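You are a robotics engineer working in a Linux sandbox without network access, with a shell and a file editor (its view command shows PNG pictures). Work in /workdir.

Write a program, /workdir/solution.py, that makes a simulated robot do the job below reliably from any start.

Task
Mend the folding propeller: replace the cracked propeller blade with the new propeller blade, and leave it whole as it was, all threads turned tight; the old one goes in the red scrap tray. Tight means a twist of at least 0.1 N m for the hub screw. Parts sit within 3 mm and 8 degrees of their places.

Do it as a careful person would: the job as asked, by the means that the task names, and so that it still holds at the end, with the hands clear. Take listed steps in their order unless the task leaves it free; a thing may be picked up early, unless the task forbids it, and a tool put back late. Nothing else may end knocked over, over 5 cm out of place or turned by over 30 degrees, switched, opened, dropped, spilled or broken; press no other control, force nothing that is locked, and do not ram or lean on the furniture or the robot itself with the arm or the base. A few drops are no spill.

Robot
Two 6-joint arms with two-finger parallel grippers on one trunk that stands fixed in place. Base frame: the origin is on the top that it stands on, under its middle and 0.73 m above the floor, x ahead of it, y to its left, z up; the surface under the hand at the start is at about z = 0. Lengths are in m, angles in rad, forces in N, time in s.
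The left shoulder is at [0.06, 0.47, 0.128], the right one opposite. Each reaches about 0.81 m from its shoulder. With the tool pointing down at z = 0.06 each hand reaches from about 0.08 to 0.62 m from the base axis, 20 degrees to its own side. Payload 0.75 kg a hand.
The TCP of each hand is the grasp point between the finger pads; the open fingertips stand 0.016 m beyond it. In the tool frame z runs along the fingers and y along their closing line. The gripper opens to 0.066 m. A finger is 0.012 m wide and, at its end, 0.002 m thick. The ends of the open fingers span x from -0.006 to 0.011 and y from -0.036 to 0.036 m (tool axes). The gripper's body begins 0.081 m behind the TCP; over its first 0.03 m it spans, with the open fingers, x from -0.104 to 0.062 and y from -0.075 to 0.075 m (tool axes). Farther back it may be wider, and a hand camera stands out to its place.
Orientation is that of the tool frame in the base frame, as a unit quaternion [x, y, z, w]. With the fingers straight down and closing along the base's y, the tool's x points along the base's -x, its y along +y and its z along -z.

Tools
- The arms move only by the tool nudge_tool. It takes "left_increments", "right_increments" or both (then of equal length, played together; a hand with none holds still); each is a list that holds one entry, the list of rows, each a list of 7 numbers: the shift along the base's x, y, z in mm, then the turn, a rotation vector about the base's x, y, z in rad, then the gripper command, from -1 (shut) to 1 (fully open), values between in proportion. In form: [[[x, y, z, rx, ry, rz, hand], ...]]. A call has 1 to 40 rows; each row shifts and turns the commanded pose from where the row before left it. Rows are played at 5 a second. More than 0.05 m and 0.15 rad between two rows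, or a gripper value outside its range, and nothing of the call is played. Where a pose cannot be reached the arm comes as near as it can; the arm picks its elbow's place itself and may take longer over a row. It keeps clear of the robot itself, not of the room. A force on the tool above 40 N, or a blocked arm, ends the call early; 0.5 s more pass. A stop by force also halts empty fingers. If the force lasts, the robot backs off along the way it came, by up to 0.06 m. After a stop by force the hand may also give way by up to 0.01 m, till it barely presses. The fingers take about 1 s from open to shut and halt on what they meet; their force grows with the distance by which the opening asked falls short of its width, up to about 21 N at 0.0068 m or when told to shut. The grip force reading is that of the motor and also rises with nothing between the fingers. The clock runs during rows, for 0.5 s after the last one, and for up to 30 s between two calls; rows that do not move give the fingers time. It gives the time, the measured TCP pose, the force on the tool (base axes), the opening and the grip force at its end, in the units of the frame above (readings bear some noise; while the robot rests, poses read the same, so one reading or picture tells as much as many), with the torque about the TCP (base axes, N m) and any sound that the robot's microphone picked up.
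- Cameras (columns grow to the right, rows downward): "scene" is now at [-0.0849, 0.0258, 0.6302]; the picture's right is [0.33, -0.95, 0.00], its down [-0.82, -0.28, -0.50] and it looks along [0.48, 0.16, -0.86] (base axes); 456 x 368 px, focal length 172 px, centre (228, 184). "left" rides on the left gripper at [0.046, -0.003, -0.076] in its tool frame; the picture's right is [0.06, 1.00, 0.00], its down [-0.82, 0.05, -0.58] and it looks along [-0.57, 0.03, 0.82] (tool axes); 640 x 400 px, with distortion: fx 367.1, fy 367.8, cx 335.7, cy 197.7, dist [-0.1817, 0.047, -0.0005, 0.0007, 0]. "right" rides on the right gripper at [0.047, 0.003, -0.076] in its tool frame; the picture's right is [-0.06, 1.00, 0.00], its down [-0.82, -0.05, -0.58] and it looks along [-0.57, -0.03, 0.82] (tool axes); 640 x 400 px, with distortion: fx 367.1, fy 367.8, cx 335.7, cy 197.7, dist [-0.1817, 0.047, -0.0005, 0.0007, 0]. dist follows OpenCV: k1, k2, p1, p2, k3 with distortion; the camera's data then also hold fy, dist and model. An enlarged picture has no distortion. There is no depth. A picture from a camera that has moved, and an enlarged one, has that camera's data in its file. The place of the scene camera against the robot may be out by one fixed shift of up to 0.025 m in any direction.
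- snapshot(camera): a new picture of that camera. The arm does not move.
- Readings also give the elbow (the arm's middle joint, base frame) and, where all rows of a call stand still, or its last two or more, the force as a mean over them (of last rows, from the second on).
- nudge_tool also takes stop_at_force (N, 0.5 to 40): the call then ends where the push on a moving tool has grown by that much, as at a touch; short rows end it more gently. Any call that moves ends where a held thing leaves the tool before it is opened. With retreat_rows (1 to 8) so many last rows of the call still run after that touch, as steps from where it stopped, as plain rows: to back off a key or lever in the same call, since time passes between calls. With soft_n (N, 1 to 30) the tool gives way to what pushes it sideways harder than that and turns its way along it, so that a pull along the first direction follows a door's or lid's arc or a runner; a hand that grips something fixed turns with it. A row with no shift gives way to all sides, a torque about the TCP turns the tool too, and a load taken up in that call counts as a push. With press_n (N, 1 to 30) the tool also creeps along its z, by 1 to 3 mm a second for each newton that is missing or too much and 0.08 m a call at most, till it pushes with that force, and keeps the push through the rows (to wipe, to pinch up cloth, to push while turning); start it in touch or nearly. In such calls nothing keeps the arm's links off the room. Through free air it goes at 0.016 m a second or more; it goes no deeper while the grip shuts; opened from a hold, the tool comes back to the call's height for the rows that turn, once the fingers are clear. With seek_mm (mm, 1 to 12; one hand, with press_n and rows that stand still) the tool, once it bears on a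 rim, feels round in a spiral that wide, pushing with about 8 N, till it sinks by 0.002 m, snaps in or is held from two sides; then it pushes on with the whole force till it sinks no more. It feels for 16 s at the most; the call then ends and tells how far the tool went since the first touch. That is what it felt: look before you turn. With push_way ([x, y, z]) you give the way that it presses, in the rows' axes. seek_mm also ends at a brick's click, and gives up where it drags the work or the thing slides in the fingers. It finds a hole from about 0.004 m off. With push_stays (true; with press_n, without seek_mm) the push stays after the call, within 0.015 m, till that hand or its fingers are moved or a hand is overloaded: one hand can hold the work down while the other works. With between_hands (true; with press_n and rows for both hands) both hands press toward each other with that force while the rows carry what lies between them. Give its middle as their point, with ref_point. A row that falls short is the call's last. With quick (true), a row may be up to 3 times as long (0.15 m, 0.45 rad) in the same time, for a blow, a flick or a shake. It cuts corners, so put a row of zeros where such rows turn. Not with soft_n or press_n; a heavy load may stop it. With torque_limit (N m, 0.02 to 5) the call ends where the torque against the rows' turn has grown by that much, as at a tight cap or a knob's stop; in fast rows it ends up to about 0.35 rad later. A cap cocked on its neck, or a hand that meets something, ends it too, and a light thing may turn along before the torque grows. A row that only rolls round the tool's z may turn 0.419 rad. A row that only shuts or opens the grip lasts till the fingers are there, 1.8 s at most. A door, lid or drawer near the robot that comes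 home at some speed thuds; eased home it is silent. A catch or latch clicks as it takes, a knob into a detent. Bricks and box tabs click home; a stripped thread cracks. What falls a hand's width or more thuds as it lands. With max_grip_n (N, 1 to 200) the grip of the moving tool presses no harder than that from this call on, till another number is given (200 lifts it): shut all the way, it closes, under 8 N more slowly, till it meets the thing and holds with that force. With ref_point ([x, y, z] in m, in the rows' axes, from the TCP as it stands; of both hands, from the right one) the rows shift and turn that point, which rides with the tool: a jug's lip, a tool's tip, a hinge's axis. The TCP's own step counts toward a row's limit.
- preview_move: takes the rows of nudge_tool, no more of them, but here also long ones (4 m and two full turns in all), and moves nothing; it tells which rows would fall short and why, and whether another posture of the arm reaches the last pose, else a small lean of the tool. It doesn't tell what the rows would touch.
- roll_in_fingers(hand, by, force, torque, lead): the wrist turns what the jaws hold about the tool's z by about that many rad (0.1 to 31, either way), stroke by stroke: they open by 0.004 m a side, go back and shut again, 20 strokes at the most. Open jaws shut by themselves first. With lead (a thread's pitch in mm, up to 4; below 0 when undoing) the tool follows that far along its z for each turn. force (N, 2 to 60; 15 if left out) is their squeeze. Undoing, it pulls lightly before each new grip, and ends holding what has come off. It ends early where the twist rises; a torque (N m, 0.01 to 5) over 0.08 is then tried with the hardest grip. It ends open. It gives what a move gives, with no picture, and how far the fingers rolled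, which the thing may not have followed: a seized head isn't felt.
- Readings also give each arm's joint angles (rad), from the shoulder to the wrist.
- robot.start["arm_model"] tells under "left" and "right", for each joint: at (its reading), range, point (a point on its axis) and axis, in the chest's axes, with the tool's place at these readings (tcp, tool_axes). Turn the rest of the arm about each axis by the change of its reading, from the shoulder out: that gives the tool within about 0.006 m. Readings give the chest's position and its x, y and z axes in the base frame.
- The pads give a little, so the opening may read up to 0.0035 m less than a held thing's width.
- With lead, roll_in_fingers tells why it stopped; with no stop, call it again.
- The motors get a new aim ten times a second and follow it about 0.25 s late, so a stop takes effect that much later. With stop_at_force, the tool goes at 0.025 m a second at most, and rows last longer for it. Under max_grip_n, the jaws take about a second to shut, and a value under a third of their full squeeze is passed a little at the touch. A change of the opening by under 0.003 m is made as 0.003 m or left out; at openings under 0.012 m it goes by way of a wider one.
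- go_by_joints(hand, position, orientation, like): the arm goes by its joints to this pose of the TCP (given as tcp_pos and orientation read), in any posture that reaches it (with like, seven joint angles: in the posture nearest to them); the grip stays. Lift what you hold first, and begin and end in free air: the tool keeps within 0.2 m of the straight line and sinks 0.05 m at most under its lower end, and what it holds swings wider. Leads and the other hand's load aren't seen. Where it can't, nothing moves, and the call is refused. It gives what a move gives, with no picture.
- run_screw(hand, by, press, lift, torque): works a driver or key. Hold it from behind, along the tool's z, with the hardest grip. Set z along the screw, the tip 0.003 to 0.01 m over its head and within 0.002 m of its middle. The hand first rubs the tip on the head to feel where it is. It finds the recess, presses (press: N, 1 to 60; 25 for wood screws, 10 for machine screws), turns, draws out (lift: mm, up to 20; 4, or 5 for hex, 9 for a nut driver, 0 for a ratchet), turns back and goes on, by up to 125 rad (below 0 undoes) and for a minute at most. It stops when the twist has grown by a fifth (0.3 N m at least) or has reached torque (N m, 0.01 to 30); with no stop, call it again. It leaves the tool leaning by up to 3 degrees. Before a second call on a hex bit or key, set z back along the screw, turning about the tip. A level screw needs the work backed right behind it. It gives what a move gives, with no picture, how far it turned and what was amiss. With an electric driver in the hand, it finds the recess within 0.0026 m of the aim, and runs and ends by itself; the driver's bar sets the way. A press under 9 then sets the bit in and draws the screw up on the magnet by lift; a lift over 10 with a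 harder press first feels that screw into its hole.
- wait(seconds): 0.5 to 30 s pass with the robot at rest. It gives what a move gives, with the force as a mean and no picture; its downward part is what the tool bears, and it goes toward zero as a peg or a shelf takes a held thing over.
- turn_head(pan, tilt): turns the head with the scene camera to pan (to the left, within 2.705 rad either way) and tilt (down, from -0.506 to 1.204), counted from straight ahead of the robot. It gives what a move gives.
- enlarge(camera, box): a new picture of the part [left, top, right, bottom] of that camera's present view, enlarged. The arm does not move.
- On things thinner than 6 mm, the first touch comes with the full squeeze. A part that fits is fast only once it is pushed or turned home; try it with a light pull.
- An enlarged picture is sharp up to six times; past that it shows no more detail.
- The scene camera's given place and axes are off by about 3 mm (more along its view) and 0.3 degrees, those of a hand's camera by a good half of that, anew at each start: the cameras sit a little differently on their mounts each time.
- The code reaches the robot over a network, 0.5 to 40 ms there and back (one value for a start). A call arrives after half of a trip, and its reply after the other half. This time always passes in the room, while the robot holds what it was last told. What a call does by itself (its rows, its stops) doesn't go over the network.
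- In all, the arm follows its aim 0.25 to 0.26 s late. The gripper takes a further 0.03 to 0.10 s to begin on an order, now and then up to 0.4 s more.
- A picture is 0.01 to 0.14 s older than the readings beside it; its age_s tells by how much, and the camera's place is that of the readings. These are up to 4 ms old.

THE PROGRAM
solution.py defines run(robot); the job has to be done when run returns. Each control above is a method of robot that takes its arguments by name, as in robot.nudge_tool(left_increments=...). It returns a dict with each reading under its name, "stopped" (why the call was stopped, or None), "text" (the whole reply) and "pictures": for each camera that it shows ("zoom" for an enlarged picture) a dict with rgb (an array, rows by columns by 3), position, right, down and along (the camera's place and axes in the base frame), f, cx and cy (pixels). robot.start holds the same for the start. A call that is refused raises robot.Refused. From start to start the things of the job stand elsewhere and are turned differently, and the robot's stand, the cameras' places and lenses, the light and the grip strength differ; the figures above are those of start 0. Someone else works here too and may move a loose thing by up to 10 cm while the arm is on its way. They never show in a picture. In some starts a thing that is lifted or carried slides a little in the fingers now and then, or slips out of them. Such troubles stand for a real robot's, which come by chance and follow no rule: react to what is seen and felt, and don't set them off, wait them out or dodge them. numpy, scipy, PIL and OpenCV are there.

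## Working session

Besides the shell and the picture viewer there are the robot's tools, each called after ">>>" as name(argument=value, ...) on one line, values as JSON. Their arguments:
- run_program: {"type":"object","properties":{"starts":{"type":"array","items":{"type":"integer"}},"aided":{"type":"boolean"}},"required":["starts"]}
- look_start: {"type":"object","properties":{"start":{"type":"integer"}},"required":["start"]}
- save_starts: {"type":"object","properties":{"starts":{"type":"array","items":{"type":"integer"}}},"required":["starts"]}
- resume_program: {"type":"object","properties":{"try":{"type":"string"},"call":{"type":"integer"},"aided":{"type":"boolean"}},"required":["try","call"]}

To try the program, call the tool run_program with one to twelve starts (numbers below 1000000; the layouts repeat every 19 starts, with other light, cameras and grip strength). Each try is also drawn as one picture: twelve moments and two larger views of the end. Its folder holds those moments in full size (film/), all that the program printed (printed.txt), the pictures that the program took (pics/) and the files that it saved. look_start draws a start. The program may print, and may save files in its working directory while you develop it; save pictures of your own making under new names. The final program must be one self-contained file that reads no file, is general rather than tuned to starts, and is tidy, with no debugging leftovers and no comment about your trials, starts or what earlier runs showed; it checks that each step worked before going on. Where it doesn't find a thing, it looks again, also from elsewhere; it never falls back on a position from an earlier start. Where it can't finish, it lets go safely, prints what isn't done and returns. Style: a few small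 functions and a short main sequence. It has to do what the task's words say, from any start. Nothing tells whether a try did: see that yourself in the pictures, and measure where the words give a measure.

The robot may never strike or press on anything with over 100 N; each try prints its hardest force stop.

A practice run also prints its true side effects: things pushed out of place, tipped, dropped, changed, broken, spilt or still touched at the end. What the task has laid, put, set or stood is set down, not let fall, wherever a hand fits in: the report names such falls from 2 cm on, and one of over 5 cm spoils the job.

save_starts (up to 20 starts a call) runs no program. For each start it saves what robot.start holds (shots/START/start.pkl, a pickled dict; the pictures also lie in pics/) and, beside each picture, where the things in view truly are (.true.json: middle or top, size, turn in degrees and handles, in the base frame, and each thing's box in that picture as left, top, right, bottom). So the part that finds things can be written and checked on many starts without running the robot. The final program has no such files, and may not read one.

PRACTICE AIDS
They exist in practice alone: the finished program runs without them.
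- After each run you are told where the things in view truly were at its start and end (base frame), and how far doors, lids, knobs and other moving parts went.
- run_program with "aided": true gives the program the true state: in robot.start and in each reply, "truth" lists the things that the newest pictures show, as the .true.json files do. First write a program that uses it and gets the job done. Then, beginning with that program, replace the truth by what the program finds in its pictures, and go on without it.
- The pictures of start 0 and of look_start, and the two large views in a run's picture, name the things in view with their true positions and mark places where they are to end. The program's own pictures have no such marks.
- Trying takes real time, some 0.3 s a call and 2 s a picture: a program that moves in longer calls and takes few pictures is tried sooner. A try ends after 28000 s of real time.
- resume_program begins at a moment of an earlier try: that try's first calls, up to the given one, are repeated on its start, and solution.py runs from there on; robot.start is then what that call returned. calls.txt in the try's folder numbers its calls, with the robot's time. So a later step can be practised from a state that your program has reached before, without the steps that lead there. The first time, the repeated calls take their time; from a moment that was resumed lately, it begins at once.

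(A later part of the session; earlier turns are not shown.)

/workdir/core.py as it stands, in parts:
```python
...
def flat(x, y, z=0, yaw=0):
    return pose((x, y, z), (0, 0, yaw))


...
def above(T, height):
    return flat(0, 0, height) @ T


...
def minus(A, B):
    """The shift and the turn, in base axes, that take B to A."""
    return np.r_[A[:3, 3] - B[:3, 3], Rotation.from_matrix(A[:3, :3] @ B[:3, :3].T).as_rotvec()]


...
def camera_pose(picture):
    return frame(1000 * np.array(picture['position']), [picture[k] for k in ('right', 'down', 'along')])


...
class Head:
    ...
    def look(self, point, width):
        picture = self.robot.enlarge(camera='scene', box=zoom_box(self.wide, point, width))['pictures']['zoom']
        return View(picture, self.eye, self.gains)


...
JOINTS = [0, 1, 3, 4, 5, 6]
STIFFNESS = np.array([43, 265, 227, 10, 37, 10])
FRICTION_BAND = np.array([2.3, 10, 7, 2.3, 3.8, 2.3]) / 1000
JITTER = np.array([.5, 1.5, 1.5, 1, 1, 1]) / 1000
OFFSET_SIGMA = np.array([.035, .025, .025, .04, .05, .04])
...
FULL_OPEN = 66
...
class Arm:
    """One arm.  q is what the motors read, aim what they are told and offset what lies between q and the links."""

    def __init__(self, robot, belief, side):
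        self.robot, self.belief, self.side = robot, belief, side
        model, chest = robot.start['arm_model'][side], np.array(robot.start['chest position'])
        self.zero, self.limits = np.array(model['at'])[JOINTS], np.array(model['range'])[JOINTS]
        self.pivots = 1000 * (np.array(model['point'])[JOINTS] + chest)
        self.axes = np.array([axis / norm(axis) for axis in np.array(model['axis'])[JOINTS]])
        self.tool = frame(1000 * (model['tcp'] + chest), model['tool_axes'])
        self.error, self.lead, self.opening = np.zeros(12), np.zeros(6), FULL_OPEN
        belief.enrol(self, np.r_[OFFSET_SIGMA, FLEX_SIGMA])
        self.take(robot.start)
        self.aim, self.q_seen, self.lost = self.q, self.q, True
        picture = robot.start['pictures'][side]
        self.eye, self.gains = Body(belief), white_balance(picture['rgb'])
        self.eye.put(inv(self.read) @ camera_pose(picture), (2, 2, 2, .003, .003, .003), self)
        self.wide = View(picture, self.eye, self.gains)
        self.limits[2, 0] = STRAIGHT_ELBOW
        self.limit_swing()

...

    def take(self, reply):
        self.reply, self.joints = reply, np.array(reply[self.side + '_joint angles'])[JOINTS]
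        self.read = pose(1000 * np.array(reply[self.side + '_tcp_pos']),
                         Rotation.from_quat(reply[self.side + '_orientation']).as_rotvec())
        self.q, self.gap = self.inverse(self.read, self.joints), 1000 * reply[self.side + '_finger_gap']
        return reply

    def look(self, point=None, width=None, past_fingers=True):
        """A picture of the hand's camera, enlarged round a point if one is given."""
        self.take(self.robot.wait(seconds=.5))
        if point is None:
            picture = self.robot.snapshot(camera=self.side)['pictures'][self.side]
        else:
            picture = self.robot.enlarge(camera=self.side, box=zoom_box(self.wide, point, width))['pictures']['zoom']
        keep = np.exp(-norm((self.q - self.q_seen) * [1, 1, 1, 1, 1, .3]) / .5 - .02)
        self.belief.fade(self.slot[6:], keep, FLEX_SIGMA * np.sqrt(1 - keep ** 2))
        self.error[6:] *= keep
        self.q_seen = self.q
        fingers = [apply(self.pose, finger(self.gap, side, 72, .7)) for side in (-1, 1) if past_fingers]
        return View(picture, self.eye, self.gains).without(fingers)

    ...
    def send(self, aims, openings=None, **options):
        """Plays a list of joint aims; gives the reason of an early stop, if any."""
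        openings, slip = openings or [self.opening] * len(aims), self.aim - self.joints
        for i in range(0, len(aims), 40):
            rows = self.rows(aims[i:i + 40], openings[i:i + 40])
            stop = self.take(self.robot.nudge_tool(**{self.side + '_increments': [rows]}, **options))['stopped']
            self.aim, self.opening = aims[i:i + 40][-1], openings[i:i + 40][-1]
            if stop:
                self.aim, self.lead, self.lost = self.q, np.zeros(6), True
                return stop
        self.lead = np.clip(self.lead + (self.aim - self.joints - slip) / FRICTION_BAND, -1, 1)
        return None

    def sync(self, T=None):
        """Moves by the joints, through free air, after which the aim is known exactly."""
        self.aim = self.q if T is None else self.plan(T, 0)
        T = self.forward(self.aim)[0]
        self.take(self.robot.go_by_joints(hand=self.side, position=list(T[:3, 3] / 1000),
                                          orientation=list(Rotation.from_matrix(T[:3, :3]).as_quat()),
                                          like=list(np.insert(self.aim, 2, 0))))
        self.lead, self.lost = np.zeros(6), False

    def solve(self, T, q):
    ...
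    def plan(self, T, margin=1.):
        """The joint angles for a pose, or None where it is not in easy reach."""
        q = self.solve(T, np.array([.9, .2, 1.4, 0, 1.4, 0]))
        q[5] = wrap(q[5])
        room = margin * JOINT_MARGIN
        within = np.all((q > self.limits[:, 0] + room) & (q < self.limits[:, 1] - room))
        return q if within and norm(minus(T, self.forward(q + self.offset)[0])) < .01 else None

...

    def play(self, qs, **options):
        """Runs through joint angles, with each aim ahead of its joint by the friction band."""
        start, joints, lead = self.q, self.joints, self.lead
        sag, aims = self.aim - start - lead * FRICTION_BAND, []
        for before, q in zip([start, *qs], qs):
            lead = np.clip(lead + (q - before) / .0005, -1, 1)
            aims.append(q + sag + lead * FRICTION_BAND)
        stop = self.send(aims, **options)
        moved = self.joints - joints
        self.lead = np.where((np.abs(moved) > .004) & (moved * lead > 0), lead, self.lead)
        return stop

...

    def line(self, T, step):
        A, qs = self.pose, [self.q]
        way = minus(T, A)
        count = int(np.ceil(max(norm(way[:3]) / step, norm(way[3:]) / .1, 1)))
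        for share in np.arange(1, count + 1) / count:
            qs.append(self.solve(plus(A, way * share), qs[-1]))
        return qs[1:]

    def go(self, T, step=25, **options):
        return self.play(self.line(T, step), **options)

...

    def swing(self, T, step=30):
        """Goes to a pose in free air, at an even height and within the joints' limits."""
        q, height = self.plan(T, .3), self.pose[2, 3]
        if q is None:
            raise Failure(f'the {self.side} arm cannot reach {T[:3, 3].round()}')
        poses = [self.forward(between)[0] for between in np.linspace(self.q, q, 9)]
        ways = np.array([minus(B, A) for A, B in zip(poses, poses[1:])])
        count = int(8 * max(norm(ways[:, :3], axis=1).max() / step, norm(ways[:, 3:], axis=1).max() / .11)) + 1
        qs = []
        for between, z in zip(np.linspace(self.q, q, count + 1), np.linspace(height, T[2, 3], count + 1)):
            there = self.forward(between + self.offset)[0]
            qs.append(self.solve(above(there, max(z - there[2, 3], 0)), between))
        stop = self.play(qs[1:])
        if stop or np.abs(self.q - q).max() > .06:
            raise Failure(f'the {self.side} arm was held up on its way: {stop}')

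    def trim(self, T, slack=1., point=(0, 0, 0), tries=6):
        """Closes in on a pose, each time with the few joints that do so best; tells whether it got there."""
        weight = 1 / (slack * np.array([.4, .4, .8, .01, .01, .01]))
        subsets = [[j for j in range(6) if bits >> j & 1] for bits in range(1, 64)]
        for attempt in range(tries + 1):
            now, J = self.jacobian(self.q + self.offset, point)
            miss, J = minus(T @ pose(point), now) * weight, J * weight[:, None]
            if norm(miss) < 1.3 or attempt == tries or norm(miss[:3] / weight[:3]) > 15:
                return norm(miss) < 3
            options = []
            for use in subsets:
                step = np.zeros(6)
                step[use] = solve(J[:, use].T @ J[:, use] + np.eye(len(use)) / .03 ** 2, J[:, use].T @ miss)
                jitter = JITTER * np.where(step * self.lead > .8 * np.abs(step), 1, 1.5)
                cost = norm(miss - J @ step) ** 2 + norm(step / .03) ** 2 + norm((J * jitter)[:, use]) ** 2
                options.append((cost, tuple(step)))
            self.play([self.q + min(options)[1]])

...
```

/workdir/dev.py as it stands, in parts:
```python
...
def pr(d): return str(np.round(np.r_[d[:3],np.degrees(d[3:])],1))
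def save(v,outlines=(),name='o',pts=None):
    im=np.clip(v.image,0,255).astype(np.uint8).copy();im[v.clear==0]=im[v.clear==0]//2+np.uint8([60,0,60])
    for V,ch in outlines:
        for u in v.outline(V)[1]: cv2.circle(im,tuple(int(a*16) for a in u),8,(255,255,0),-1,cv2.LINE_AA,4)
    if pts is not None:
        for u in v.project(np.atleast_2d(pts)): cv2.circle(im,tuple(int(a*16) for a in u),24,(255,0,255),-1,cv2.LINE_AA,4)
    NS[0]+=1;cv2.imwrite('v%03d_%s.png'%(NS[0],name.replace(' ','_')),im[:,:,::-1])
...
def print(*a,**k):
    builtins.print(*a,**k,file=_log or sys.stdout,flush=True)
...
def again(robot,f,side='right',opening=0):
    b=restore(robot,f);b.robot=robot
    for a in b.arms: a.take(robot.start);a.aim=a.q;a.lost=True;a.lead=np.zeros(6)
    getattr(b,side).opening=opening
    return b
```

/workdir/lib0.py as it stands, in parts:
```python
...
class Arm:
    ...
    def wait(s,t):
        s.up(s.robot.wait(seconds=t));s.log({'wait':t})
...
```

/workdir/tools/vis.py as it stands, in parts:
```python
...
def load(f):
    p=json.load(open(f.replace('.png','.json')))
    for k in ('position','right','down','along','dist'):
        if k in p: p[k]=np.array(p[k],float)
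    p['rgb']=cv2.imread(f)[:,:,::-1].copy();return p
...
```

>>> resume_program(try="070_start10", call=332, aided=true)

```text
start 10: the program crashed; ended at 776 s after 267 calls; force stops 0; side effects: pr clamp is still touched; picture: runs/074_start10/film.png
truly, at the start (base frame, m): propeller blade middle [0.305, -0.004, 0.067], turned 90.0 degrees; propeller blade middle [0.228, 0.184, 0.005], turned 71.0 degrees; hub plate middle [0.305, -0.1, 0.08], turned -90.0 degrees; spinner cap middle [0.305, -0.1, 0.094], turned -90.0 degrees; cracked propeller blade middle [0.305, -0.196, 0.067], turned -90.0 degrees; scrap top [0.42, 0.12, 0.004], turned -90.0 degrees; red scrap tray middle [0.42, 0.12, 0.011], turned -90.0 degrees; screw block middle [0.4, -0.156, 0.004], turned -108.0 degrees; cross screwdriver middle [0.143, -0.237, 0.015], turned 109.0 degrees; propeller leaflet middle [0.583, -0.066, 0.133], turned -89.0 degrees; camera lens middle [0.41, 0.355, 0.015], turned -90.0 degrees; lens cap middle [0.225, 0.355, 0.006], turned -90.0 degrees; gimbal yoke middle [0.57, -0.43, 0.033], turned -92.0 degrees
truly, at the end (base frame, m): propeller blade middle [0.305, -0.004, 0.067], turned 90.0 degrees; propeller blade middle [0.305, -0.196, 0.067], turned -90.0 degrees; hub plate middle [0.305, -0.1, 0.08], turned -91.0 degrees; hub screw middle [0.305, -0.082, 0.079], turned -126.0 degrees; hub screw middle [0.305, -0.118, 0.079], turned 121.0 degrees; spinner cap middle [0.424, -0.377, 0.018], turned -90.0 degrees; cracked propeller blade middle [0.423, 0.118, 0.009], turned -91.0 degrees; scrap top [0.42, 0.12, 0.004], turned -90.0 degrees; screw block middle [0.4, -0.156, 0.004], turned -108.0 degrees; lens cap middle [0.225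, 0.355, 0.006], turned -90.0 degrees; cross screwdriver middle [0.143, -0.237, 0.015], turned 109.0 degrees; camera lens middle [0.41, 0.355, 0.015], turned -90.0 degrees; large silver thumb nut middle [0.225, 0.43, 0.007], turned -90.0 degrees; red scrap tray middle [0.42, 0.12, 0.011], turned -90.0 degrees; survey camera middle [0.41, 0.465, 0.022], turned -90.0 degrees; propeller leaflet middle [0.583, -0.066, 0.133], turned -89.0 degrees
Traceback (most recent call last):
  File "solution.py", line 1160, in run
    mount(b,b.plate,PLATE_GRIP,PLATE_SEAT,27,1.5)
    ~~~~~^^^^^^^^^^^^^^^^^^^^^^^^^^^^^^^^^^^^^^^^
  File "solution.py", line 978, in mount
    raise Failure(f'the {thing.name} does not go onto the hub')
<run_path>.Failure: the hub plate does not go onto the hub
```

```bash
cd /workdir; cut -c1-220 runs/074*/log.txt
```

```text
  fit1 fingers True 136 204 rel [-0.  -0.6 -0.4 -0.   0.  -0. ] at [ 309.9 -119.6  114.4  127.6  126.8    0.8]
  fit2 new blade True 104 153 rel [-0.   0.5  0.6  0.2  0.7 -1. ] at [ 310.4 -120.4   94.3    0.8   -0.   -89. ]
  fit3 new blade True 98 150 rel [-0.  0.  0.  0.  0.  0.] at [ 310.3 -120.6   94.     0.7   -0.   -89.1]
in hand [-0.8  0.1  0.1 -0.  -0.2 -1.2]
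  fit4 new blade True 103 163 rel [ 0.   0.   0.  -0.1  0.  -0. ] at [ 310.1 -120.6   94.     0.7   -0.1  -89. ]
  fit5 propeller jig True 9 10 rel [ 0.3 -0.  -0.1  0.   0.   0. ] at [ 309.8 -102.2    0.2    0.    -0.2   -0.2]
  fit6 new blade True 79 103 rel [-0.  0. -0.  0.  0. -0.] at [ 309.8 -120.7   93.7    0.6   -0.1  -89.1]
  fit7 propeller jig True 186 218 rel [ 0.7  0.5 -1.4  0.4 -0.3  0.2] at [ 309.8 -102.1    0.2    0.    -0.2   -0.2]
  fit8 new blade True 98 163 rel [ 0. -0.  0. -0.  0. -0.] at [ 309.4 -119.6   77.5    0.2    0.   -89.9]
  fit9 propeller jig True 23 42 rel [ 0.2 -0.5 -0.2  0.1  0.  -0. ] at [ 309.8 -102.2    0.2    0.    -0.2   -0.2]
  fit10 new blade True 86 114 rel [-0. -0.  0. -0. -0. -0.] at [ 308.8 -120.3   77.6    0.1   -0.   -89.9]
  fit11 propeller jig True 183 202 rel [-0.3  0.3  0.1  0.  -0.1 -0.1] at [ 309.8 -102.2    0.2    0.    -0.2   -0.2]
trimmed [-0.6  0.1 13.6  0.1  0.3 -0.1] [4.2, 6.0, -0.7] [([305, -4, 67], 90, 0), ([303, -195, 81], -91, 1), ([423, 118, 9], -91, 0)]
in [-0.6 -0.2  7.6  0.4  0.  -0.1] [4.0, 6.9, 12.8] [([305, -4, 67], 90, 0), ([303, -196, 76], -91, 0), ([423, 118, 9], -91, 0)]
  fit12 new blade True 85 107 rel [-0.1 -0.5  0.2 -0.   0.   0. ] at [ 309.  -119.7   71.7    0.6    0.2  -90.3]
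  fit13 propeller jig True 187 191 rel [ 0.3  0.1 -0.4  0.1  0.   0. ] at [ 309.7 -102.2    0.2    0.    -0.2   -0.2]
felt [-0.8  0.7  9.5  0.5 -0.  -0.1] [3.5, 5.0, 11.3] [([305, -4, 67], 90, 0), ([303, -196, 76], -91, 0), ([423, 118, 9], -91, 0)]
  fit14 new blade True 99 163 rel [ 0.   0.   0.  -0.2  0.  -0. ] at [ 309.2 -120.6   76.3   -0.1   -0.5  -90.3]
  fit15 propeller jig True 33 44 rel [ 0.2  0.  -0.1  0.   0.1 -0. ] at [ 309.7 -102.2    0.2    0.    -0.2   -0.2]
  fit16 new blade True 79 110 rel [-0.   0.   0.1 -0.   0.  -0. ] at [ 309.  -120.7   76.3   -0.1   -0.5  -90.3]
  fit17 propeller jig True 193 198 rel [-0.4 -0.1  0.  -0.   0.  -0.1] at [ 309.7 -102.2    0.2    0.    -0.2   -0.2]
trimmed [ 1.2  0.3 14.1 -0.   0.1  0.1] [5.0, 8.2, -0.4] [([305, -4, 67], 90, 0), ([306, -196, 81], -90, 0), ([423, 118, 9], -91, 0)]
in [ 2.1  1.2 10.5  0.3 -0.3  0.2] [1.9, 2.7, 14.5] [([305, -4, 67], 90, 0), ([306, -195, 77], -90, 0), ([423, 118, 9], -91, 0)]
  fit18 new blade True 83 107 rel [ 0.1  0.2  0.4  0.  -0.  -0. ] at [ 311.7 -119.4   71.8    0.7   -0.1  -90. ]
  fit19 propeller jig True 191 197 rel [ 0.3  0.  -0.   0.   0.   0. ] at [ 309.7 -102.2    0.2    0.    -0.2   -0.2]
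felt [ 1.9  1.   9.7  0.3 -0.3  0.2] [1.8, 2.4, 14.6] [([305, -4, 67], 90, 0), ([306, -195, 77], -90, 0), ([423, 118, 9], -91, 0)]
  fit20 new blade True 98 163 rel [ 0.   0.   0.  -0.5  0.   0.1] at [ 309.7 -121.2   73.1   -0.5   -0.6  -90.1]
  fit21 propeller jig True 33 51 rel [-0.1  0.   0.  -0.  -0.   0. ] at [ 309.7 -102.3    0.2    0.    -0.2   -0.2]
  fit22 new blade True 85 107 rel [ 0.  -0.   0.1 -0.  -0.  -0. ] at [ 309.7 -121.    73.2   -0.5   -0.5  -90.1]
  fit23 propeller jig True 190 196 rel [-0. -0. -0.  0. -0. -0.] at [ 309.7 -102.3    0.2    0.    -0.2   -0.2]
trimmed [-0.7 -0.3 13.3 -0.4  0.2  0.4] [5.0, 6.8, 0.9] [([305, -4, 67], 90, 0), ([305, -196, 81], -90, 0), ([423, 118, 9], -91, 0)]
in [-0.8 -1.   9.8 -0.4  0.2  0.5] [2.8, 3.1, 16.5] [([305, -4, 67], 90, 0), ([304, -197, 77], -90, 0), ([423, 118, 9], -91, 0)]
  fit24 new blade True 85 107 rel [ 0.  -0.   0.1  0.  -0.  -0. ] at [ 308.8 -121.2   71.8   -0.2   -0.2  -89.7]
  fit25 propeller jig True 188 193 rel [ 0.3  0.  -0.2  0.   0.   0. ] at [ 309.7 -102.3    0.2    0.    -0.2   -0.2]
felt [-0.9 -0.9  9.6 -0.3  0.2  0.5] [2.2, 1.9, 15.3] [([305, -4, 67], 90, 0), ([304, -197, 77], -90, 0), ([423, 118, 9], -91, 0)]
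  fit26 new blade True 101 162 rel [ 0.   0.   0.  -0.1  0.   0. ] at [ 309.1 -120.6   72.3   -0.    -0.3  -90.4]
  fit27 propeller jig True 40 63 rel [ 0.   0.2 -0.  -0.   0.  -0. ] at [ 309.7 -102.3    0.2    0.    -0.2   -0.2]
  fit28 new blade True 88 107 rel [-0. -0.  0. -0.  0.  0.] at [ 309.2 -120.6   72.4    0.    -0.3  -90.4]
  fit29 propeller jig True 191 195 rel [-0.1  0.  -0.1  0.  -0.  -0. ] at [ 309.7 -102.3    0.2    0.    -0.2   -0.2]
trimmed [-0.9 -1.4 12.9 -0.1  0.1  0.1] [-0.1, 1.8, -0.3] [([305, -4, 67], 90, 0), ([304, -197, 80], -90, 1), ([423, 118, 9], -91, 0)]
in [-0.1 -0.9  7.8  0.3 -0.1 -0. ] [3.3, 3.6, 14.3] [([305, -4, 67], 90, 0), ([304, -197, 75], -90, 1), ([423, 118, 9], -91, 0)]
  fit30 new blade True 66 106 rel [ 0.1 -0.3 -0.  -0.3  0.   0. ] at [ 309.7 -120.7   71.7    0.5   -0.2  -90.2]
  fit31 propeller jig True 187 191 rel [ 0.3 -0.1 -0.3  0.1  0.   0. ] at [ 309.7 -102.3    0.2    0.    -0.2   -0.2]
felt [ 0.  -0.5  9.5  0.  -0.3  0. ] [2.9, 3.3, 14.1] [([305, -4, 67], 90, 0), ([304, -197, 74], -90, 1), ([423, 118, 9], -91, 0)]
  fit32 new blade True 102 164 rel [ 0.  -0.2  0.1  1.3 -0.1  0. ] at [ 308.7 -121.2   75.3    0.8    0.8  -90.2]
  fit33 propeller jig True 39 59 rel [-0.1 -0.1 -0.   0.  -0.  -0. ] at [ 309.7 -102.3    0.1    0.    -0.2   -0.2]
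  fit34 new blade True 76 111 rel [ 0.  0.  0. -0.  0.  0.] at [ 308.9 -121.1   75.6    0.8    0.8  -90.2]
  fit35 propeller jig True 187 195 rel [-0.3  0.1 -0.2  0.   0.  -0.1] at [ 309.7 -102.3    0.1    0.    -0.2   -0.2]
trimmed [ 0.7  0.9 12.  -0.1 -0.1 -0. ] [2.1, 4.4, -2.9] [([305, -4, 67], 90, 0), ([305, -195, 79], -90, 0), ([423, 118, 9], -91, 0)]
in [ 0.9  1.   9.5  0.3 -0.3 -0. ] [2.7, 2.1, 12.7] [([305, -4, 67], 90, 0), ([305, -195, 76], -90, 0), ([423, 118, 9], -91, 0)]
  fit36 new blade True 82 105 rel [-0.1 -0.2  0.1  0.1  0.   0. ] at [ 310.4 -119.    71.8    0.9    0.1  -90.2]
  fit37 propeller jig True 188 193 rel [ 0.1  0.  -0.3  0.   0.   0. ] at [ 309.7 -102.3    0.1    0.    -0.2   -0.2]
felt [ 0.9  1.3  9.6  0.5 -0.3 -0. ] [2.4, 2.4, 13.0] [([305, -4, 67], 90, 0), ([305, -195, 76], -90, 0), ([423, 118, 9], -91, 0)]
  fit38 new blade True 95 164 rel [ 0.  -0.   0.   0.1  0.  -0. ] at [ 309.3 -121.3   73.5    0.2   -0.2  -90.2]
  fit39 propeller jig True 32 54 rel [-0.1  0.1 -0.  -0.  -0.   0. ] at [ 309.7 -102.3    0.1    0.    -0.2   -0.2]
  fit40 new blade True 80 106 rel [-0.  0.  0. -0. -0. -0.] at [ 309.3 -121.1   73.8    0.3   -0.3  -90.1]
  fit41 propeller jig True 188 191 rel [-0.2  0.   0.1 -0.   0.  -0. ] at [ 309.7 -102.3    0.1    0.    -0.2   -0.2]
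trimmed [ 0.3  0.2 12.5  0.3 -0.1  0. ] [-0.2, 0.6, -2.9] [([305, -4, 67], 90, 0), ([304, -197, 79], -90, 0), ([423, 118, 9], -91, 0)]
in [ 0.7  0.9  5.5  0.6 -0.3  0.1] [0.6, 0.9, 4.7] [([305, -4, 67], 90, 0), ([305, -196, 72], -90, 0), ([423, 118, 9], -91, 0)]
seated [ 0.6  0.7  0.8  0.6 -0.3  0.1] [0.2, 1.5, 10.2] [([305, -4, 67], 90, 0), ([305, -196, 67], -90, 0), ([423, 118, 9], -91, 0)]
  fit42 new blade True 121 172 rel [ 0.3 -0.2  0.4 -0.  -0.5  0.7] at [ 309.6 -120.2   62.1    0.2   -0.1  -91. ]
left [ 0.1  0.  -0.1  0.   0.  -0.8] [0.3, 0.9, -7.6] [([305, -4, 67], 90, 0), ([305, -196, 67], -90, 0), ([423, 118, 9], -91, 0)]
  fit43 hub plate True 67 88 rel [ 0.8  1.5 -0.1 -0.1  0.6 -0.8] at [ 350.4 -439.2    0.     0.     0.    90.4]
  fit44 hub plate True 111 151 rel [-0.   0.4  0.1 -0.   0.1 -0.1] at [ 350.4 -439.     0.     0.     0.    90.5]
  fit45 hub plate True 223 313 rel [-0.   0.  -0.1 -0.  -0.   0. ] at [ 350.4 -439.1    0.1    0.    -0.    90.5]
at r t675 [ 0.3  0.7 -0.1 -0.2  0.1  0.2] F [-0.2 -0.5 -0.5] gap 27.0  
shut r t676 [ 0.3  0.7 -0.1 -0.2  0.1  0.3] F [-0.1  0.6  0.1] gap 13.7  
  fit46 hub plate True 170 228 rel [-0.1 -0.4  0.6 -1.2  0.8 -1.1] at [ 311.1 -102.8  119.3    1.    -1.1   90.7]
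in hand [ 1.1  0.   0.5  0.1  1.4 -1. ]
  fit47 hub plate True 216 269 rel [ 0.   0.  -0.   0.1  0.  -0.1] at [ 311.1 -102.9  119.     0.9   -1.1   90.8]
  fit48 propeller jig True 79 79 rel [-0.4 -0.  -0.6  0.  -0.  -0. ] at [ 309.8 -102.5    0.1    0.    -0.2   -0.2]
  fit49 hub plate True 197 248 rel [ 0.  0. -0.  0.  0. -0.] at [ 310.  -102.3  104.5    0.    -0.4   90.3]
  fit50 propeller jig True 78 78 rel [-0.2 -0.1  0.1  0.  -0.   0. ] at [ 309.8 -102.5    0.1    0.    -0.2   -0.2]
trimmed [ 0.2  0.7 30.9  0.1 -0.1 -0. ] [4.9, 7.9, -0.3] [([305, -100, 112], -91, 1)]
in [ 1.4  1.3 25.   0.6 -0.4 -0.2] [2.3, 3.7, 4.6] [([306, -100, 107], -92, 0)]
  fit51 hub plate True 191 252 rel [ 0.  -0.4  0.6 -0.3  0.1 -0. ] at [ 311.  -101.2   98.9    0.4   -1.4   89.6]
  fit52 propeller jig True 81 82 rel [-0.   0.5  0.  -0.1 -0.  -0. ] at [ 309.8 -102.5    0.1    0.    -0.2   -0.2]
felt [ 1.5  1.1 26.7  1.1 -0.5 -0.1] [-0.1, -0.2, 2.1] [([306, -100, 106], -92, 0)]
  fit53 hub plate True 196 255 rel [-0.  -0.1  0.1 -0.2  0.   0. ] at [ 310.7 -103.7  105.1    0.    -0.6   89.5]
  fit54 propeller jig True 72 74 rel [-0.   0.3 -0.4 -0.  -0.  -0. ] at [ 309.8 -102.5    0.1    0.    -0.2   -0.2]
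trimmed [-0.5 -1.2 31.6 -0.3  0.3 -0.1] [-3.1, -4.2, -4.6] [([304, -102, 112], -91, 2)]
in [ 0.9  0.4 23.9  0.5 -0.3 -0.3] [1.4, 2.8, 5.5] [([306, -100, 104], -92, 1)]
  fit55 hub plate True 142 270 rel [-0.2 -0.3  0.2 -0.2  0.   0. ] at [ 310.5 -102.2   98.9    0.3   -1.    89.5]
  fit56 propeller jig True 73 77 rel [-0.3  0.5 -0.  -0.1 -0.  -0. ] at [ 309.7 -102.6    0.1    0.    -0.2   -0.2]
felt [ 0.8  0.2 26.7  0.8 -0.2 -0.3] [1.6, 1.9, 4.2] [([306, -100, 104], -92, 1)]
  fit57 hub plate True 129 265 rel [-0.  -0.   0.1 -0.  -0.   0. ] at [ 310.  -104.2  104.    -0.2   -0.1   89.7]
  fit58 propeller jig True 65 68 rel [ 0.   0.3 -0.5 -0.  -0.  -0. ] at [ 309.7 -102.6    0.1    0.    -0.2   -0.2]
trimmed [ 0.4  1.2 29.2 -0.1 -0.1  0.1] [1.3, 1.7, -1.0] [([305, -99, 107], -91, 2)]
in [-0.3  0.  22.5 -0.3  0.2 -0.1] [-2.1, -3.5, 2.1] [([305, -100, 100], -91, 2)]
seated [ 0.   0.4  2.6 -0.1 -0.  -0.4] [3.8, 4.3, 15.4] [([305, -100, 80], -91, 0)]
  fit59 hub plate True 87 273 rel [-0.  0.  0.  0. -0.  0.] at [ 308.8 -102.8   95.8   -0.2    0.5   89.7]
  fit60 propeller jig True 75 78 rel [ 0.2  0.4 -0.4 -0.  -0.  -0. ] at [ 309.7 -102.5    0.1    0.    -0.2   -0.2]
trimmed [ 0.9  0.7 28.1 -0.   0.2  0. ] [1.5, 2.6, -3.0] [([306, -99, 105], -91, 2)]
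in [ 0.6  0.7 22.3  0.4  0.1  0.1] [2.3, 4.3, 5.1] [([305, -99, 100], -91, 2)]
seated [0.8 0.3 2.7 0.3 0.1 0.1] [1.9, 2.8, 13.6] [([305, -99, 80], -91, 0)]
  fit61 hub plate True 103 267 rel [-0.   0.   0.   0.1 -0.   0. ] at [ 309.7 -102.2   98.9   -0.1    0.3   89.7]
  fit62 propeller jig True 74 77 rel [-0.2  0.2 -0.1 -0.  -0.  -0. ] at [ 309.8 -102.5    0.1    0.    -0.2   -0.2]
trimmed [-0.4 -0.3 29.3 -0.4  0.2 -0.4] [-1.7, -2.0, -2.1] [([304, -100, 106], -92, 4)]
in [-0.3 -0.2 22.  -0.  -0.  -0.3] [1.4, 2.5, 5.3] [([305, -100, 99], -92, 4)]
seated [ 0.7 -0.2  3.5 -0.   0.  -0.3] [2.5, 2.6, 15.4] [([305, -99, 80], -91, 0)]
  fit63 hub plate True 58 276 rel [ 0. -0.  0.  0. -0.  0.] at [ 309.2 -103.4   94.8   -0.8    0.8   89.8]
  fit64 propeller jig True 72 73 rel [-0.  -0.4 -0.3  0.1 -0.   0. ] at [ 309.8 -102.5    0.1    0.    -0.2   -0.2]
trimmed [-0.1  0.9 30.1  0.2  0.1  0.1] [4.4, 7.8, 1.4] [([305, -99, 106], -91, 3)]
in [ 0.2  0.4 21.5  0.2 -0.1  0.2] [1.6, 2.0, 5.5] [([305, -99, 98], -91, 2)]
seated [ 0.7  0.1  4.2  0.3 -0.1  0.2] [1.7, 1.1, 16.9] [([305, -99, 80], -91, 0)]
  fit65 hub plate True 55 270 rel [-0.   0.  -0.   0.1 -0.  -0. ] at [ 309.6 -102.1   95.7   -0.2    0.2   89.8]
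  fit66 propeller jig True 76 79 rel [ 0.2  0.4  0.1 -0.1  0.  -0. ] at [ 309.8 -102.5    0.1    0.    -0.2   -0.2]
trimmed [-1.2 -1.3 29.2 -0.8  0.3 -0.1] [3.9, 6.1, 3.4] [([304, -101, 105], -91, 4)]
in [-0.2 -0.6 20.3 -0.4  0.1 -0.1] [2.5, 4.5, 5.6] [([305, -100, 96], -91, 4)]
seated [ 0.3 -1.4  4.5 -0.4  0.2 -0.1] [2.2, 4.3, 17.6] [([305, -100, 80], -91, 0)]
  fit67 hub plate True 74 277 rel [ 0.   0.  -0.  -0.1  0.  -0. ] at [ 309.3 -103.7   92.1   -0.4    0.7   89.8]
  fit68 propeller jig True 72 73 rel [-0.1 -0.   0.  -0.  -0.  -0. ] at [ 309.8 -102.5    0.1    0.    -0.2   -0.2]
trimmed [ 0.  -0.3 30.   0.2 -0.  -0.1] [1.0, 1.7, 0.0] [([305, -100, 106], -91, 0)]
in [ 0.1 -1.5 22.9  0.   0.1 -0.2] [2.6, 3.3, 5.9] [([305, -100, 98], -91, 0)]
seated [ 0.1 -1.5  4.5  0.3  0.1 -0.1] [3.3, 5.0, 18.4] [([305, -100, 80], -91, 0)]
```

```bash
cd /workdir && cat > e.py <<'E'
def run(robot):
    b=again(robot,'070_start10/new.pkl');R=b.right;R.sync();rec=[]
    def note(): rec.append(np.r_[R.reply['time_s'],R.aim,R.q,R.joints])
    def rest(ts):
        for t in ts: R.take(robot.wait(seconds=t));note()
    note();rest([.5,1,2,4,6])
    print({k:v for k,v in R.reply.items() if k.startswith('right_')})
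    for k in (.7,-3,6):
        R.send([R.aim+k*FRICTION_BAND*[1,-1,1,1,1,1]]);note();rest([.5,.5,1,1,2,3,5])
    np.save('rec.npy',rec)
E
./mk
```

```text
(no output)
```

>>> resume_program(try="070_start10", call=332)

```text
start 10: the program ran to its end; ended at 646 s after 30 calls; force stops 0; side effects: pr blade1 is still touched; picture: runs/075_start10/film.png
truly, at the start (base frame, m): propeller blade middle [0.305, -0.004, 0.067], turned 90.0 degrees; propeller blade middle [0.228, 0.184, 0.005], turned 71.0 degrees; hub plate middle [0.305, -0.1, 0.08], turned -90.0 degrees; spinner cap middle [0.305, -0.1, 0.094], turned -90.0 degrees; cracked propeller blade middle [0.305, -0.196, 0.067], turned -90.0 degrees; scrap top [0.42, 0.12, 0.004], turned -90.0 degrees; red scrap tray middle [0.42, 0.12, 0.011], turned -90.0 degrees; screw block middle [0.4, -0.156, 0.004], turned -108.0 degrees; cross screwdriver middle [0.143, -0.237, 0.015], turned 109.0 degrees; propeller leaflet middle [0.583, -0.066, 0.133], turned -89.0 degrees; camera lens middle [0.41, 0.355, 0.015], turned -90.0 degrees; lens cap middle [0.225, 0.355, 0.006], turned -90.0 degrees; gimbal yoke middle [0.57, -0.43, 0.033], turned -92.0 degrees
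truly, at the end (base frame, m): propeller blade middle [0.305, -0.004, 0.067], turned 90.0 degrees; propeller blade middle [0.295, -0.201, 0.098], turned -89.0 degrees; hub plate middle [0.346, -0.437, 0.008], turned -89.0 degrees; hub screw middle [0.345, -0.42, 0.008], turned -125.0 degrees; hub screw middle [0.346, -0.456, 0.008], turned 123.0 degrees; spinner cap middle [0.424, -0.377, 0.018], turned -90.0 degrees; cracked propeller blade middle [0.423, 0.118, 0.009], turned -91.0 degrees; scrap top [0.42, 0.12, 0.004], turned -90.0 degrees; screw block middle [0.4, -0.156, 0.004], turned -108.0 degrees; cross screwdriver middle [0.143, -0.237, 0.015], turned 109.0 degrees; lens cap middle [0.225, 0.355, 0.006], turned -90.0 degrees; camera lens middle [0.41, 0.355, 0.015], turned -90.0 degrees; large silver thumb nut middle [0.225, 0.43, 0.007], turned -90.0 degrees; survey camera middle [0.41, 0.465, 0.022], turned -90.0 degrees; pan motor middle [0.225, 0.505, 0.01], turned -90.0 degrees; propeller leaflet middle [0.583, -0.066, 0.133], turned -89.0 degrees
```

```bash
cd /workdir; cut -c1-420 runs/075*/log.txt; python3 -c "
import numpy as np
np.set_printoptions(precision=1,suppress=True,linewidth=170)
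r=np.load('runs/075_start10/rec.npy')
for x in r: print('%.1f'%(x[0]-r[0,0]),(x[7:13]-x[1:7])*1e3,np.round((x[13:]-x[1:7])*1e3).astype(int))"
```

```text
{'right_tcp_pos': [0.3032, -0.1228, 0.1102], 'right_orientation': [0.727, 0.686, -0.018, -0.01], 'right_wrist_force': [-0.9, -2.0, 1.5], 'right_mean force': [-0.8, -1.15, 1.69], 'right_moment': [0.04, -0.03, 0.05], 'right_finger_gap': 0.0231, 'right_gripper_force': 32.8, 'right_joint angles': [0.948, 0.291, 0.0, 1.578, 0.028, 1.302, 2.567], 'right_elbow': [0.144, -0.354, 0.398]}
0.0 [-0.7  4.8  1.9  1.2 -0.8 -1.1] [-1  5  2  1 -1 -2]
1.1 [-0.8  4.4  3.6  1.2 -2.1 -1.2] [-1  5  2  1 -1 -2]
2.6 [ 0.1  5.   4.  -0.8 -2.8  0.2] [-1  7  2  1 -1 -2]
5.1 [-0.7  6.5  3.4 -0.1  0.4 -0.8] [-1  7  4  1 -1 -2]
9.7 [-0.6  7.5  5.   0.3 -0.3 -0.8] [-1  7  6  1 -1 -2]
16.2 [-1.2  8.7  5.7  0.7 -0.2 -1.6] [-1  8  6  1 -1 -2]
17.0 [-2.7 15.4  1.7 -0.9 -3.4 -3.1] [-2 15  3 -1 -3 -4]
18.0 [-2.7 16.1  1.  -0.5 -1.5 -3.1] [-2 15  3 -1 -3 -4]
19.0 [-2.6 15.7  1.8 -0.5 -2.  -3.1] [-2 15  3 -1 -3 -4]
20.6 [-2.6 15.4  2.7 -0.5 -2.5 -3.1] [-2 15  3 -1 -3 -4]
22.1 [-2.3 14.8  3.6 -0.5 -2.8 -2.8] [-2 15  4 -1 -1 -4]
24.6 [-1.3 14.2  4.8 -2.5 -3.1 -1.3] [-2 15  4 -1 -1 -2]
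28.2 [-2.1 14.7  4.5 -0.1 -1.7 -2.8] [-2 15  4 -1 -1 -2]
33.7 [-0.6 15.2  4.4 -1.7  0.2 -0.8] [-1 15  6 -1 -1 -2]
34.5 [ 0.1  0.2 22.3  4.7 -2.1 -0.3] [ 1  1 22  4 -1  0]
35.5 [ 0.   1.9 20.1  4.7 -1.6 -0.3] [ 1  1 20  4 -1  0]
36.5 [ 0.2  3.3 18.   4.7 -0.9 -0.1] [ 1  3 20  4 -1  0]
38.0 [ 0.3  2.8 18.3  4.3 -2.7  0.1] [ 1  3 18  4 -1  0]
39.6 [ 0.2  3.6 16.8  4.3 -2.  -0. ] [ 1  3 18  4 -2  0]
42.1 [ 0.4  3.  17.4  3.9 -3.9  0.3] [-1  3 17  4 -2  0]
45.7 [ 0.1  4.4 14.9  3.9 -2.8  0. ] [-1  5 15  4 -2  0]
51.2 [-0.4  5.7 13.2  3.9 -2.4 -0.5] [-1  5 13  2 -2  0]
51.9 [-0.1 32.9 -6.6 -2.3 -0.1 -1.8] [-1 32 -5 -3 -3 -2]
53.0 [ 0.3 31.1 -3.5 -2.3 -1.4 -1.4] [-1 32 -3 -3 -3 -2]
54.0 [-0.4 30.2 -2.2 -2.3 -1.8 -2.2] [-1 30 -3 -3 -3 -2]
55.5 [-0.1 29.5 -1.5 -2.3 -1.8 -1.9] [-1 30 -1 -3 -1 -2]
57.1 [-0.2 28.7 -0.6 -2.3 -1.8 -2. ] [-1 30 -1 -3 -1 -2]
59.6 [-0.1 27.6  0.3 -2.3 -1.6 -1.9] [-1 28  1 -3 -1 -2]
63.2 [-0.1 26.1  1.2 -2.3 -1.  -1.9] [-1 26  1 -3 -1 -2]
68.7 [ 0.  24.3  2.1 -2.3 -0.1 -1.7] [-1 25  2 -3 -1 -2]
```

```bash
cd /workdir && python3 - <<'E'
s=open('core.py').read()
def rep(a,b):
    global s
    assert a in s,a
    s=s.replace(a,b)
rep("STIFFNESS = np.array([43, 265, 227, 10, 37, 10])\n","")
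rep("FRICTION_BAND = np.array([2.3, 10, 7, 2.3, 3.8, 2.3]) / 1000\nJITTER = np.array([.5, 1.5, 1.5, 1, 1, 1]) / 1000",
    "SAG, FRICTION_BAND = np.array([[0, -10, -8, 0, 2, 0], [1.8, 12, 9, 2.6, 3, 2]]) / 1000\nJITTER = np.array([.7, 1.5, 1.5, 1, 1, 1]) / 1000")
rep('''    """One arm.  q is what the motors read, aim what they are told and offset what lies between q and the links."""''',
'''    """One arm.  q is what the motors read and offset what lies between q and the links.

    A joint rests where its aim is q + sag, and moves once the aim is a friction band beyond that.
    """''')
rep("self.error, self.lead, self.opening = np.zeros(12), np.zeros(6), FULL_OPEN","self.error, self.sag, self.band, self.opening = np.zeros(12), SAG, FRICTION_BAND, FULL_OPEN")
rep("self.aim, self.q_seen, self.lost = self.q, self.q, True","self.aim, self.q_seen, self.lost = self.q + self.sag, self.q, True")
rep("inv(self.read) @ camera_pose(picture)","inv(self.pose) @ camera_pose(picture)")
a=s.index("    def take(self, reply):");b=s.index("    def look(self, point=None")
s=s[:a]+'''    def take(self, reply):
        self.reply, self.q = reply, np.array(reply[self.side + '_joint angles'])[JOINTS]
        self.gap = 1000 * reply[self.side + '_finger_gap']
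        return reply

'''+s[b:]
rep("openings, slip = openings or [self.opening] * len(aims), self.aim - self.joints","openings = openings or [self.opening] * len(aims)")
rep("self.aim, self.lead, self.lost = self.q, np.zeros(6), True","self.aim, self.lost = self.q + self.sag, True")
rep("        self.lead = np.clip(self.lead + (self.aim - self.joints - slip) / FRICTION_BAND, -1, 1)\n","")
rep('''    def sync(self, T=None):
        """Moves by the joints, through free air, after which the aim is known exactly."""
        self.aim = self.q if T is None else self.plan(T, 0)
''','''    def sync(self):
        """Sets the aim by the joints, in free air, after which it is known exactly."""
        self.aim, self.lost = self.q + self.sag, False
''')
rep("        self.lead, self.lost = np.zeros(6), False\n","")
a=s.index("    def play(self");b=s.index("    def line(self")
s=s[:a]+'''    def play(self, qs, free=True):
        """Runs through joint angles and rests at the last; moves in free air teach the sag and the friction."""
        start, way, aims = self.q, np.zeros(6), []
        for before, q in zip([start, *qs], qs):
            way = np.clip(way + (q - before) / .0006, -1, 1)
            aims.append(q + self.sag + way * self.band)
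        stop = self.send(aims + [aims[-1], qs[-1] + self.sag])
        if free and not self.lost:
            miss = np.clip(qs[-1] - self.q, -.015, .015) * (np.abs(way) == 1) * [.6, 1, 1, .6, .6, .6]
            local = np.exp(-norm((self.q - start)[:3]) / .2) / 2
            self.sag = self.sag + miss * (1 - local)
            self.band = np.clip(self.band + miss * way * local, .3 * FRICTION_BAND, 2 * FRICTION_BAND)
        return stop

'''+s[b:]
a=s.index("    def go(self");b=s.index("    def swing(self")
s=s[:a]+'''    def go(self, T, step=25):
        return self.play(self.line(T, step))

    def press(self, T, step=2):
        """Goes toward a pose that may lie beyond what the hand touches: each mm beyond makes about 0.75 N."""
        return self.play(self.line(T, step), free=False)

'''+s[b:]
rep('''                jitter = JITTER * np.where(step * self.lead > .8 * np.abs(step), 1, 1.5)
''','')
rep("(J * jitter)","(J * JITTER)")
open('core.py','w').write(s)
s=open('dev.py').read()
rep("for a in b.arms: a.take(robot.start);a.aim=a.q;a.lost=True;a.lead=np.zeros(6)","for a in b.arms:\n        a.take(robot.start);a.lost=True\n        if not hasattr(a,'sag'): a.sag,a.band=SAG,FRICTION_BAND\n        a.aim=a.q+a.sag")
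open('dev.py','w').write(s)
E
cat > e.py <<'E'
def run(robot):
    b=again(robot,'070_start10/new.pkl');R=b.right;R.sync();rng=np.random.default_rng(0)
    T0=above(R.pose,5)
    def tell(tag,T): print(tag,pr(minus(R.pose,T)),np.round(R.sag*1e3,1),np.round(R.band*1e3,1))
    for i in range(7):
        T=flat(*rng.uniform(-2,2,2))@T0
        R.go(above(T,12),5);tell('up  ',above(T,12));R.go(above(T,6),3);tell('down',above(T,6))
        t=R.reply['time_s'];R.trim(above(T,3),.6);tell('trim %.0f'%(R.reply['time_s']-t),above(T,3))
        A=R.pose;R.take(robot.wait(seconds=2));print('creep',pr(minus(R.pose,A)))
        R.press(above(R.pose,-3),1.5);print('peck',pr(minus(R.pose,T)))
E
./mk
```

```text
(no output)
```

>>> resume_program(try="070_start10", call=332)

```text
start 10: the program ran to its end; ended at 675 s after 71 calls; force stops 0; side effects: pr blade1 is still touched; picture: runs/076_start10/film.png
truly, at the start (base frame, m): propeller blade middle [0.305, -0.004, 0.067], turned 90.0 degrees; propeller blade middle [0.228, 0.184, 0.005], turned 71.0 degrees; hub plate middle [0.305, -0.1, 0.08], turned -90.0 degrees; spinner cap middle [0.305, -0.1, 0.094], turned -90.0 degrees; cracked propeller blade middle [0.305, -0.196, 0.067], turned -90.0 degrees; scrap top [0.42, 0.12, 0.004], turned -90.0 degrees; red scrap tray middle [0.42, 0.12, 0.011], turned -90.0 degrees; screw block middle [0.4, -0.156, 0.004], turned -108.0 degrees; cross screwdriver middle [0.143, -0.237, 0.015], turned 109.0 degrees; propeller leaflet middle [0.583, -0.066, 0.133], turned -89.0 degrees; camera lens middle [0.41, 0.355, 0.015], turned -90.0 degrees; lens cap middle [0.225, 0.355, 0.006], turned -90.0 degrees; gimbal yoke middle [0.57, -0.43, 0.033],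 turned -92.0 degrees
truly, at the end (base frame, m): propeller blade middle [0.305, -0.004, 0.067], turned 90.0 degrees; propeller blade middle [0.306, -0.198, 0.105], turned -89.0 degrees; hub plate middle [0.346, -0.437, 0.008], turned -89.0 degrees; hub screw middle [0.345, -0.42, 0.008], turned -125.0 degrees; hub screw middle [0.346, -0.456, 0.008], turned 123.0 degrees; spinner cap middle [0.424, -0.377, 0.018], turned -90.0 degrees; cracked propeller blade middle [0.423, 0.118, 0.009], turned -91.0 degrees; scrap top [0.42, 0.12, 0.004], turned -90.0 degrees; screw block middle [0.4, -0.156, 0.004], turned -108.0 degrees; cross screwdriver middle [0.143, -0.237, 0.015], turned 109.0 degrees; lens cap middle [0.225, 0.355, 0.006], turned -90.0 degrees; camera lens middle [0.41, 0.355, 0.015], turned -90.0 degrees; large silver thumb nut middle [0.225, 0.43, 0.007], turned -90.0 degrees; survey camera middle [0.41, 0.465, 0.022], turned -90.0 degrees; propeller leaflet middle [0.583, -0.066, 0.133], turned -89.0 degrees; pan motor middle [0.225, 0.505, 0.01], turned -90.0 degrees
```

```bash
cd /workdir; cut -c1-140 runs/076*/log.txt | tr -s ' '
```

```text
up [ 0.1 0.3 -3.4 -0.3 0.2 -0. ] [ -0.1 -14.7 -7.9 0. 2.3 -0.1] [ 1.9 15.4 8.9 2.6 3.2 2.1]
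down [-0. 0.2 -0.9 -0.1 0.1 -0. ] [ -0.1 -16.4 -7. 0. 1.9 -0.1] [ 1.9 16.9 9.7 2.6 3.6 2.1]
trim 7 [-0. 0.2 -0.1 -0.4 0.3 0.1] [ -0.1 -17.6 -7. -0.4 0.3 0.8] [ 1.9 14.3 9.7 2.3 5.2 2.3]
creep [-0.2 -0.3 -0.6 -0. 0. 0. ]
peck [-0.2 -0.1 -1.2 -0.6 0.4 0.1]
up [ 0.9 -0. 0.5 -0.1 -0.1 0. ] [ 0.2 -18.4 -4.9 -0.4 -0.5 1. ] [ 2.1 14.9 8. 2.3 4.6 2.5]
down [ 0.1 -0.5 -1.1 0. -0. -0.1] [ 0.5 -18. -7.6 -0.4 1.2 0.6] [ 2.3 15.1 5.9 2.3 3.1 2.1]
trim 7 [-0.4 -0.6 -0.7 -0.3 0.3 0.1] [ 0.5 -19.3 -7.6 -0.5 -1.2 1.8] [ 2.3 13.6 5.9 1.7 2. 2. ]
creep [ 0.2 0.3 0.9 0.2 -0.1 0. ]
peck [-0. -0. 2. 0.1 0.1 0.1]
up [ 0.1 -0.4 -0.2 -0.1 -0.1 -0.2] [ 0.5 -19.3 -8.2 0.2 -1.3 0.2] [ 2.3 13.6 6.2 1.2 1.9 0.9]
down [ 0.5 0.8 1.3 0.3 -0.2 -0.1] [ 0.5 -18.3 -7.3 0.2 -0.5 -0.5] [ 2.3 14.5 7. 1.2 1.2 1.6]
trim 7 [-0.1 -0.5 -1.8 -0.6 0.6 -0. ] [ 0.5 -18.8 -7.3 -0.9 0.1 0.7] [ 2.3 11.5 7. 2.2 1.9 2.1]
creep [ 0.1 0.2 0.9 0.1 -0.1 -0. ]
peck [ 0.1 -0.6 0.1 -0.4 0.4 -0. ]
up [ 0.8 -0.7 -0.1 0.1 -0.1 -0.1] [ 1.3 -17.9 -8.8 -0.9 1.2 0.8] [ 3. 10.9 8.1 2.2 2.7 2.2]
down [-0.9 -0.9 1.2 0.1 -0.1 -0.2] [ 1.1 -14.5 -11.6 -0.9 1.5 0.8] [ 2.8 13.8 5.7 2.2 2.5 2.2]
trim 7 [ 0.4 0.2 0.2 -0.2 0. -0. ] [ 1.1 -16.8 -11.6 0.5 1.2 -0.1] [ 2.8 13.9 5.7 3.1 2.1 2.5]
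creep [ 0. 0. 0. -0. 0. 0.1]
peck [ 0.4 0.4 1.1 -0.1 -0.1 0.1]
up [-0.4 -0.5 0.8 -0. -0.1 -0. ] [ 0.8 -15. -12.8 1.1 1.2 -0.8] [ 2.6 12.4 6.7 3.6 2.1 1.9]
down [ 0.1 0.9 1. -0. -0. 0.1] [ 0.5 -16. -9.5 1.1 -0.2 -0.8] [ 2.8 11.5 9.6 3.6 3.4 1.9]
trim 7 [-0.3 -0.2 -0.2 0.3 0. 0. ] [ 0.5 -16.1 -12.5 0.5 2. -0.7] [ 2.8 11.7 7.2 4.2 2.6 2.6]
creep [ 0.1 0.2 0.9 0.1 -0.1 -0. ]
peck [-0.2 0. 2.5 0.5 -0.2 0. ]
up [ 0.9 -0.1 0.4 0.2 -0.1 -0.1] [ 1.1 -15.4 -12.8 0.5 3.1 -0.7] [ 2.3 11.1 7.5 4.2 3.5 2.7]
down [0. 0.3 1.5 0.2 0. 0.2] [ 1.4 -14.1 -11.9 0.5 2.8 -0.7] [ 2.6 12.1 8.3 4.2 3.8 2.7]
trim 7 [-0.1 0.1 0.6 -0.2 0.4 0.1] [ 1.4 -13.6 -11.9 0.5 3. 1.3] [ 2.6 13.1 8.3 3.1 4. 4. ]
creep [0. 0. 0. 0. 0. 0.]
peck [-0.1 0.1 -1.8 -0.5 0.5 0.1]
up [ 0.4 -0. 0.1 0. -0. 0.1] [ 1.6 -13.6 -11.7 0.5 3.2 1.9] [ 2.8 13.1 8.1 3.1 4.2 4. ]
down [-0.1 -0.1 0.2 0. 0.1 0. ] [ 1.9 -13.6 -11.2 0.5 2.6 2.4] [ 3. 13.1 8.5 3.1 4.7 4. ]
trim 7 [-0.2 0.6 0.8 -0.3 0.2 0.1] [ 1.9 -16.5 -11.2 -0.5 1.3 2.9] [ 3. 15.2 8.5 4. 4.2 4. ]
creep [-0.2 -0.3 0. -0.1 0.1 -0.1]
peck [-0.4 0.3 0. -0.4 0.3 -0.1]
```

```bash
cd /workdir && sed -i 's/stop = self.send(aims + \[aims\[-1\], qs\[-1\] + self.sag\])/stop = self.send(aims + aims[-1:] * 3 + [qs[-1] + self.sag])/; s/\* \[.6, 1, 1, .6, .6, .6\]/* [.4, .8, .8, .4, .4, .4]/' core.py && sed -i 's/R.trim(above(T,3),.6)/R.trim(above(T,3),.8)/; /creep/d' e.py && ./mk
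```

```text
(no output)
```

>>> resume_program(try="070_start10", call=332)

```text
start 10: the program ran to its end; ended at 668 s after 55 calls; force stops 0; side effects: pr blade1 is still touched; picture: runs/077_start10/film.png
truly, at the start (base frame, m): propeller blade middle [0.305, -0.004, 0.067], turned 90.0 degrees; propeller blade middle [0.228, 0.184, 0.005], turned 71.0 degrees; hub plate middle [0.305, -0.1, 0.08], turned -90.0 degrees; spinner cap middle [0.305, -0.1, 0.094], turned -90.0 degrees; cracked propeller blade middle [0.305, -0.196, 0.067], turned -90.0 degrees; scrap top [0.42, 0.12, 0.004], turned -90.0 degrees; red scrap tray middle [0.42, 0.12, 0.011], turned -90.0 degrees; screw block middle [0.4, -0.156, 0.004], turned -108.0 degrees; cross screwdriver middle [0.143, -0.237, 0.015], turned 109.0 degrees; propeller leaflet middle [0.583, -0.066, 0.133], turned -89.0 degrees; camera lens middle [0.41, 0.355, 0.015], turned -90.0 degrees; lens cap middle [0.225, 0.355, 0.006], turned -90.0 degrees; gimbal yoke middle [0.57, -0.43, 0.033], turned -92.0 degrees
truly, at the end (base frame, m): propeller blade middle [0.305, -0.004, 0.067], turned 90.0 degrees; propeller blade middle [0.306, -0.198, 0.105], turned -89.0 degrees; hub plate middle [0.346, -0.437, 0.008], turned -89.0 degrees; hub screw middle [0.345, -0.42, 0.008], turned -125.0 degrees; hub screw middle [0.346, -0.456, 0.008], turned 123.0 degrees; spinner cap middle [0.424, -0.377, 0.018], turned -90.0 degrees; cracked propeller blade middle [0.423, 0.118, 0.009], turned -91.0 degrees; scrap top [0.42, 0.12, 0.004], turned -90.0 degrees; screw block middle [0.4, -0.156, 0.004], turned -108.0 degrees; cross screwdriver middle [0.143, -0.237, 0.015], turned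 109.0 degrees; lens cap middle [0.225, 0.355, 0.006], turned -90.0 degrees; camera lens middle [0.41, 0.355, 0.015], turned -90.0 degrees; large silver thumb nut middle [0.225, 0.43, 0.007], turned -90.0 degrees; survey camera middle [0.41, 0.465, 0.022], turned -90.0 degrees; propeller leaflet middle [0.583, -0.066, 0.133], turned -89.0 degrees; pan motor middle [0.225, 0.505, 0.01], turned -90.0 degrees
```

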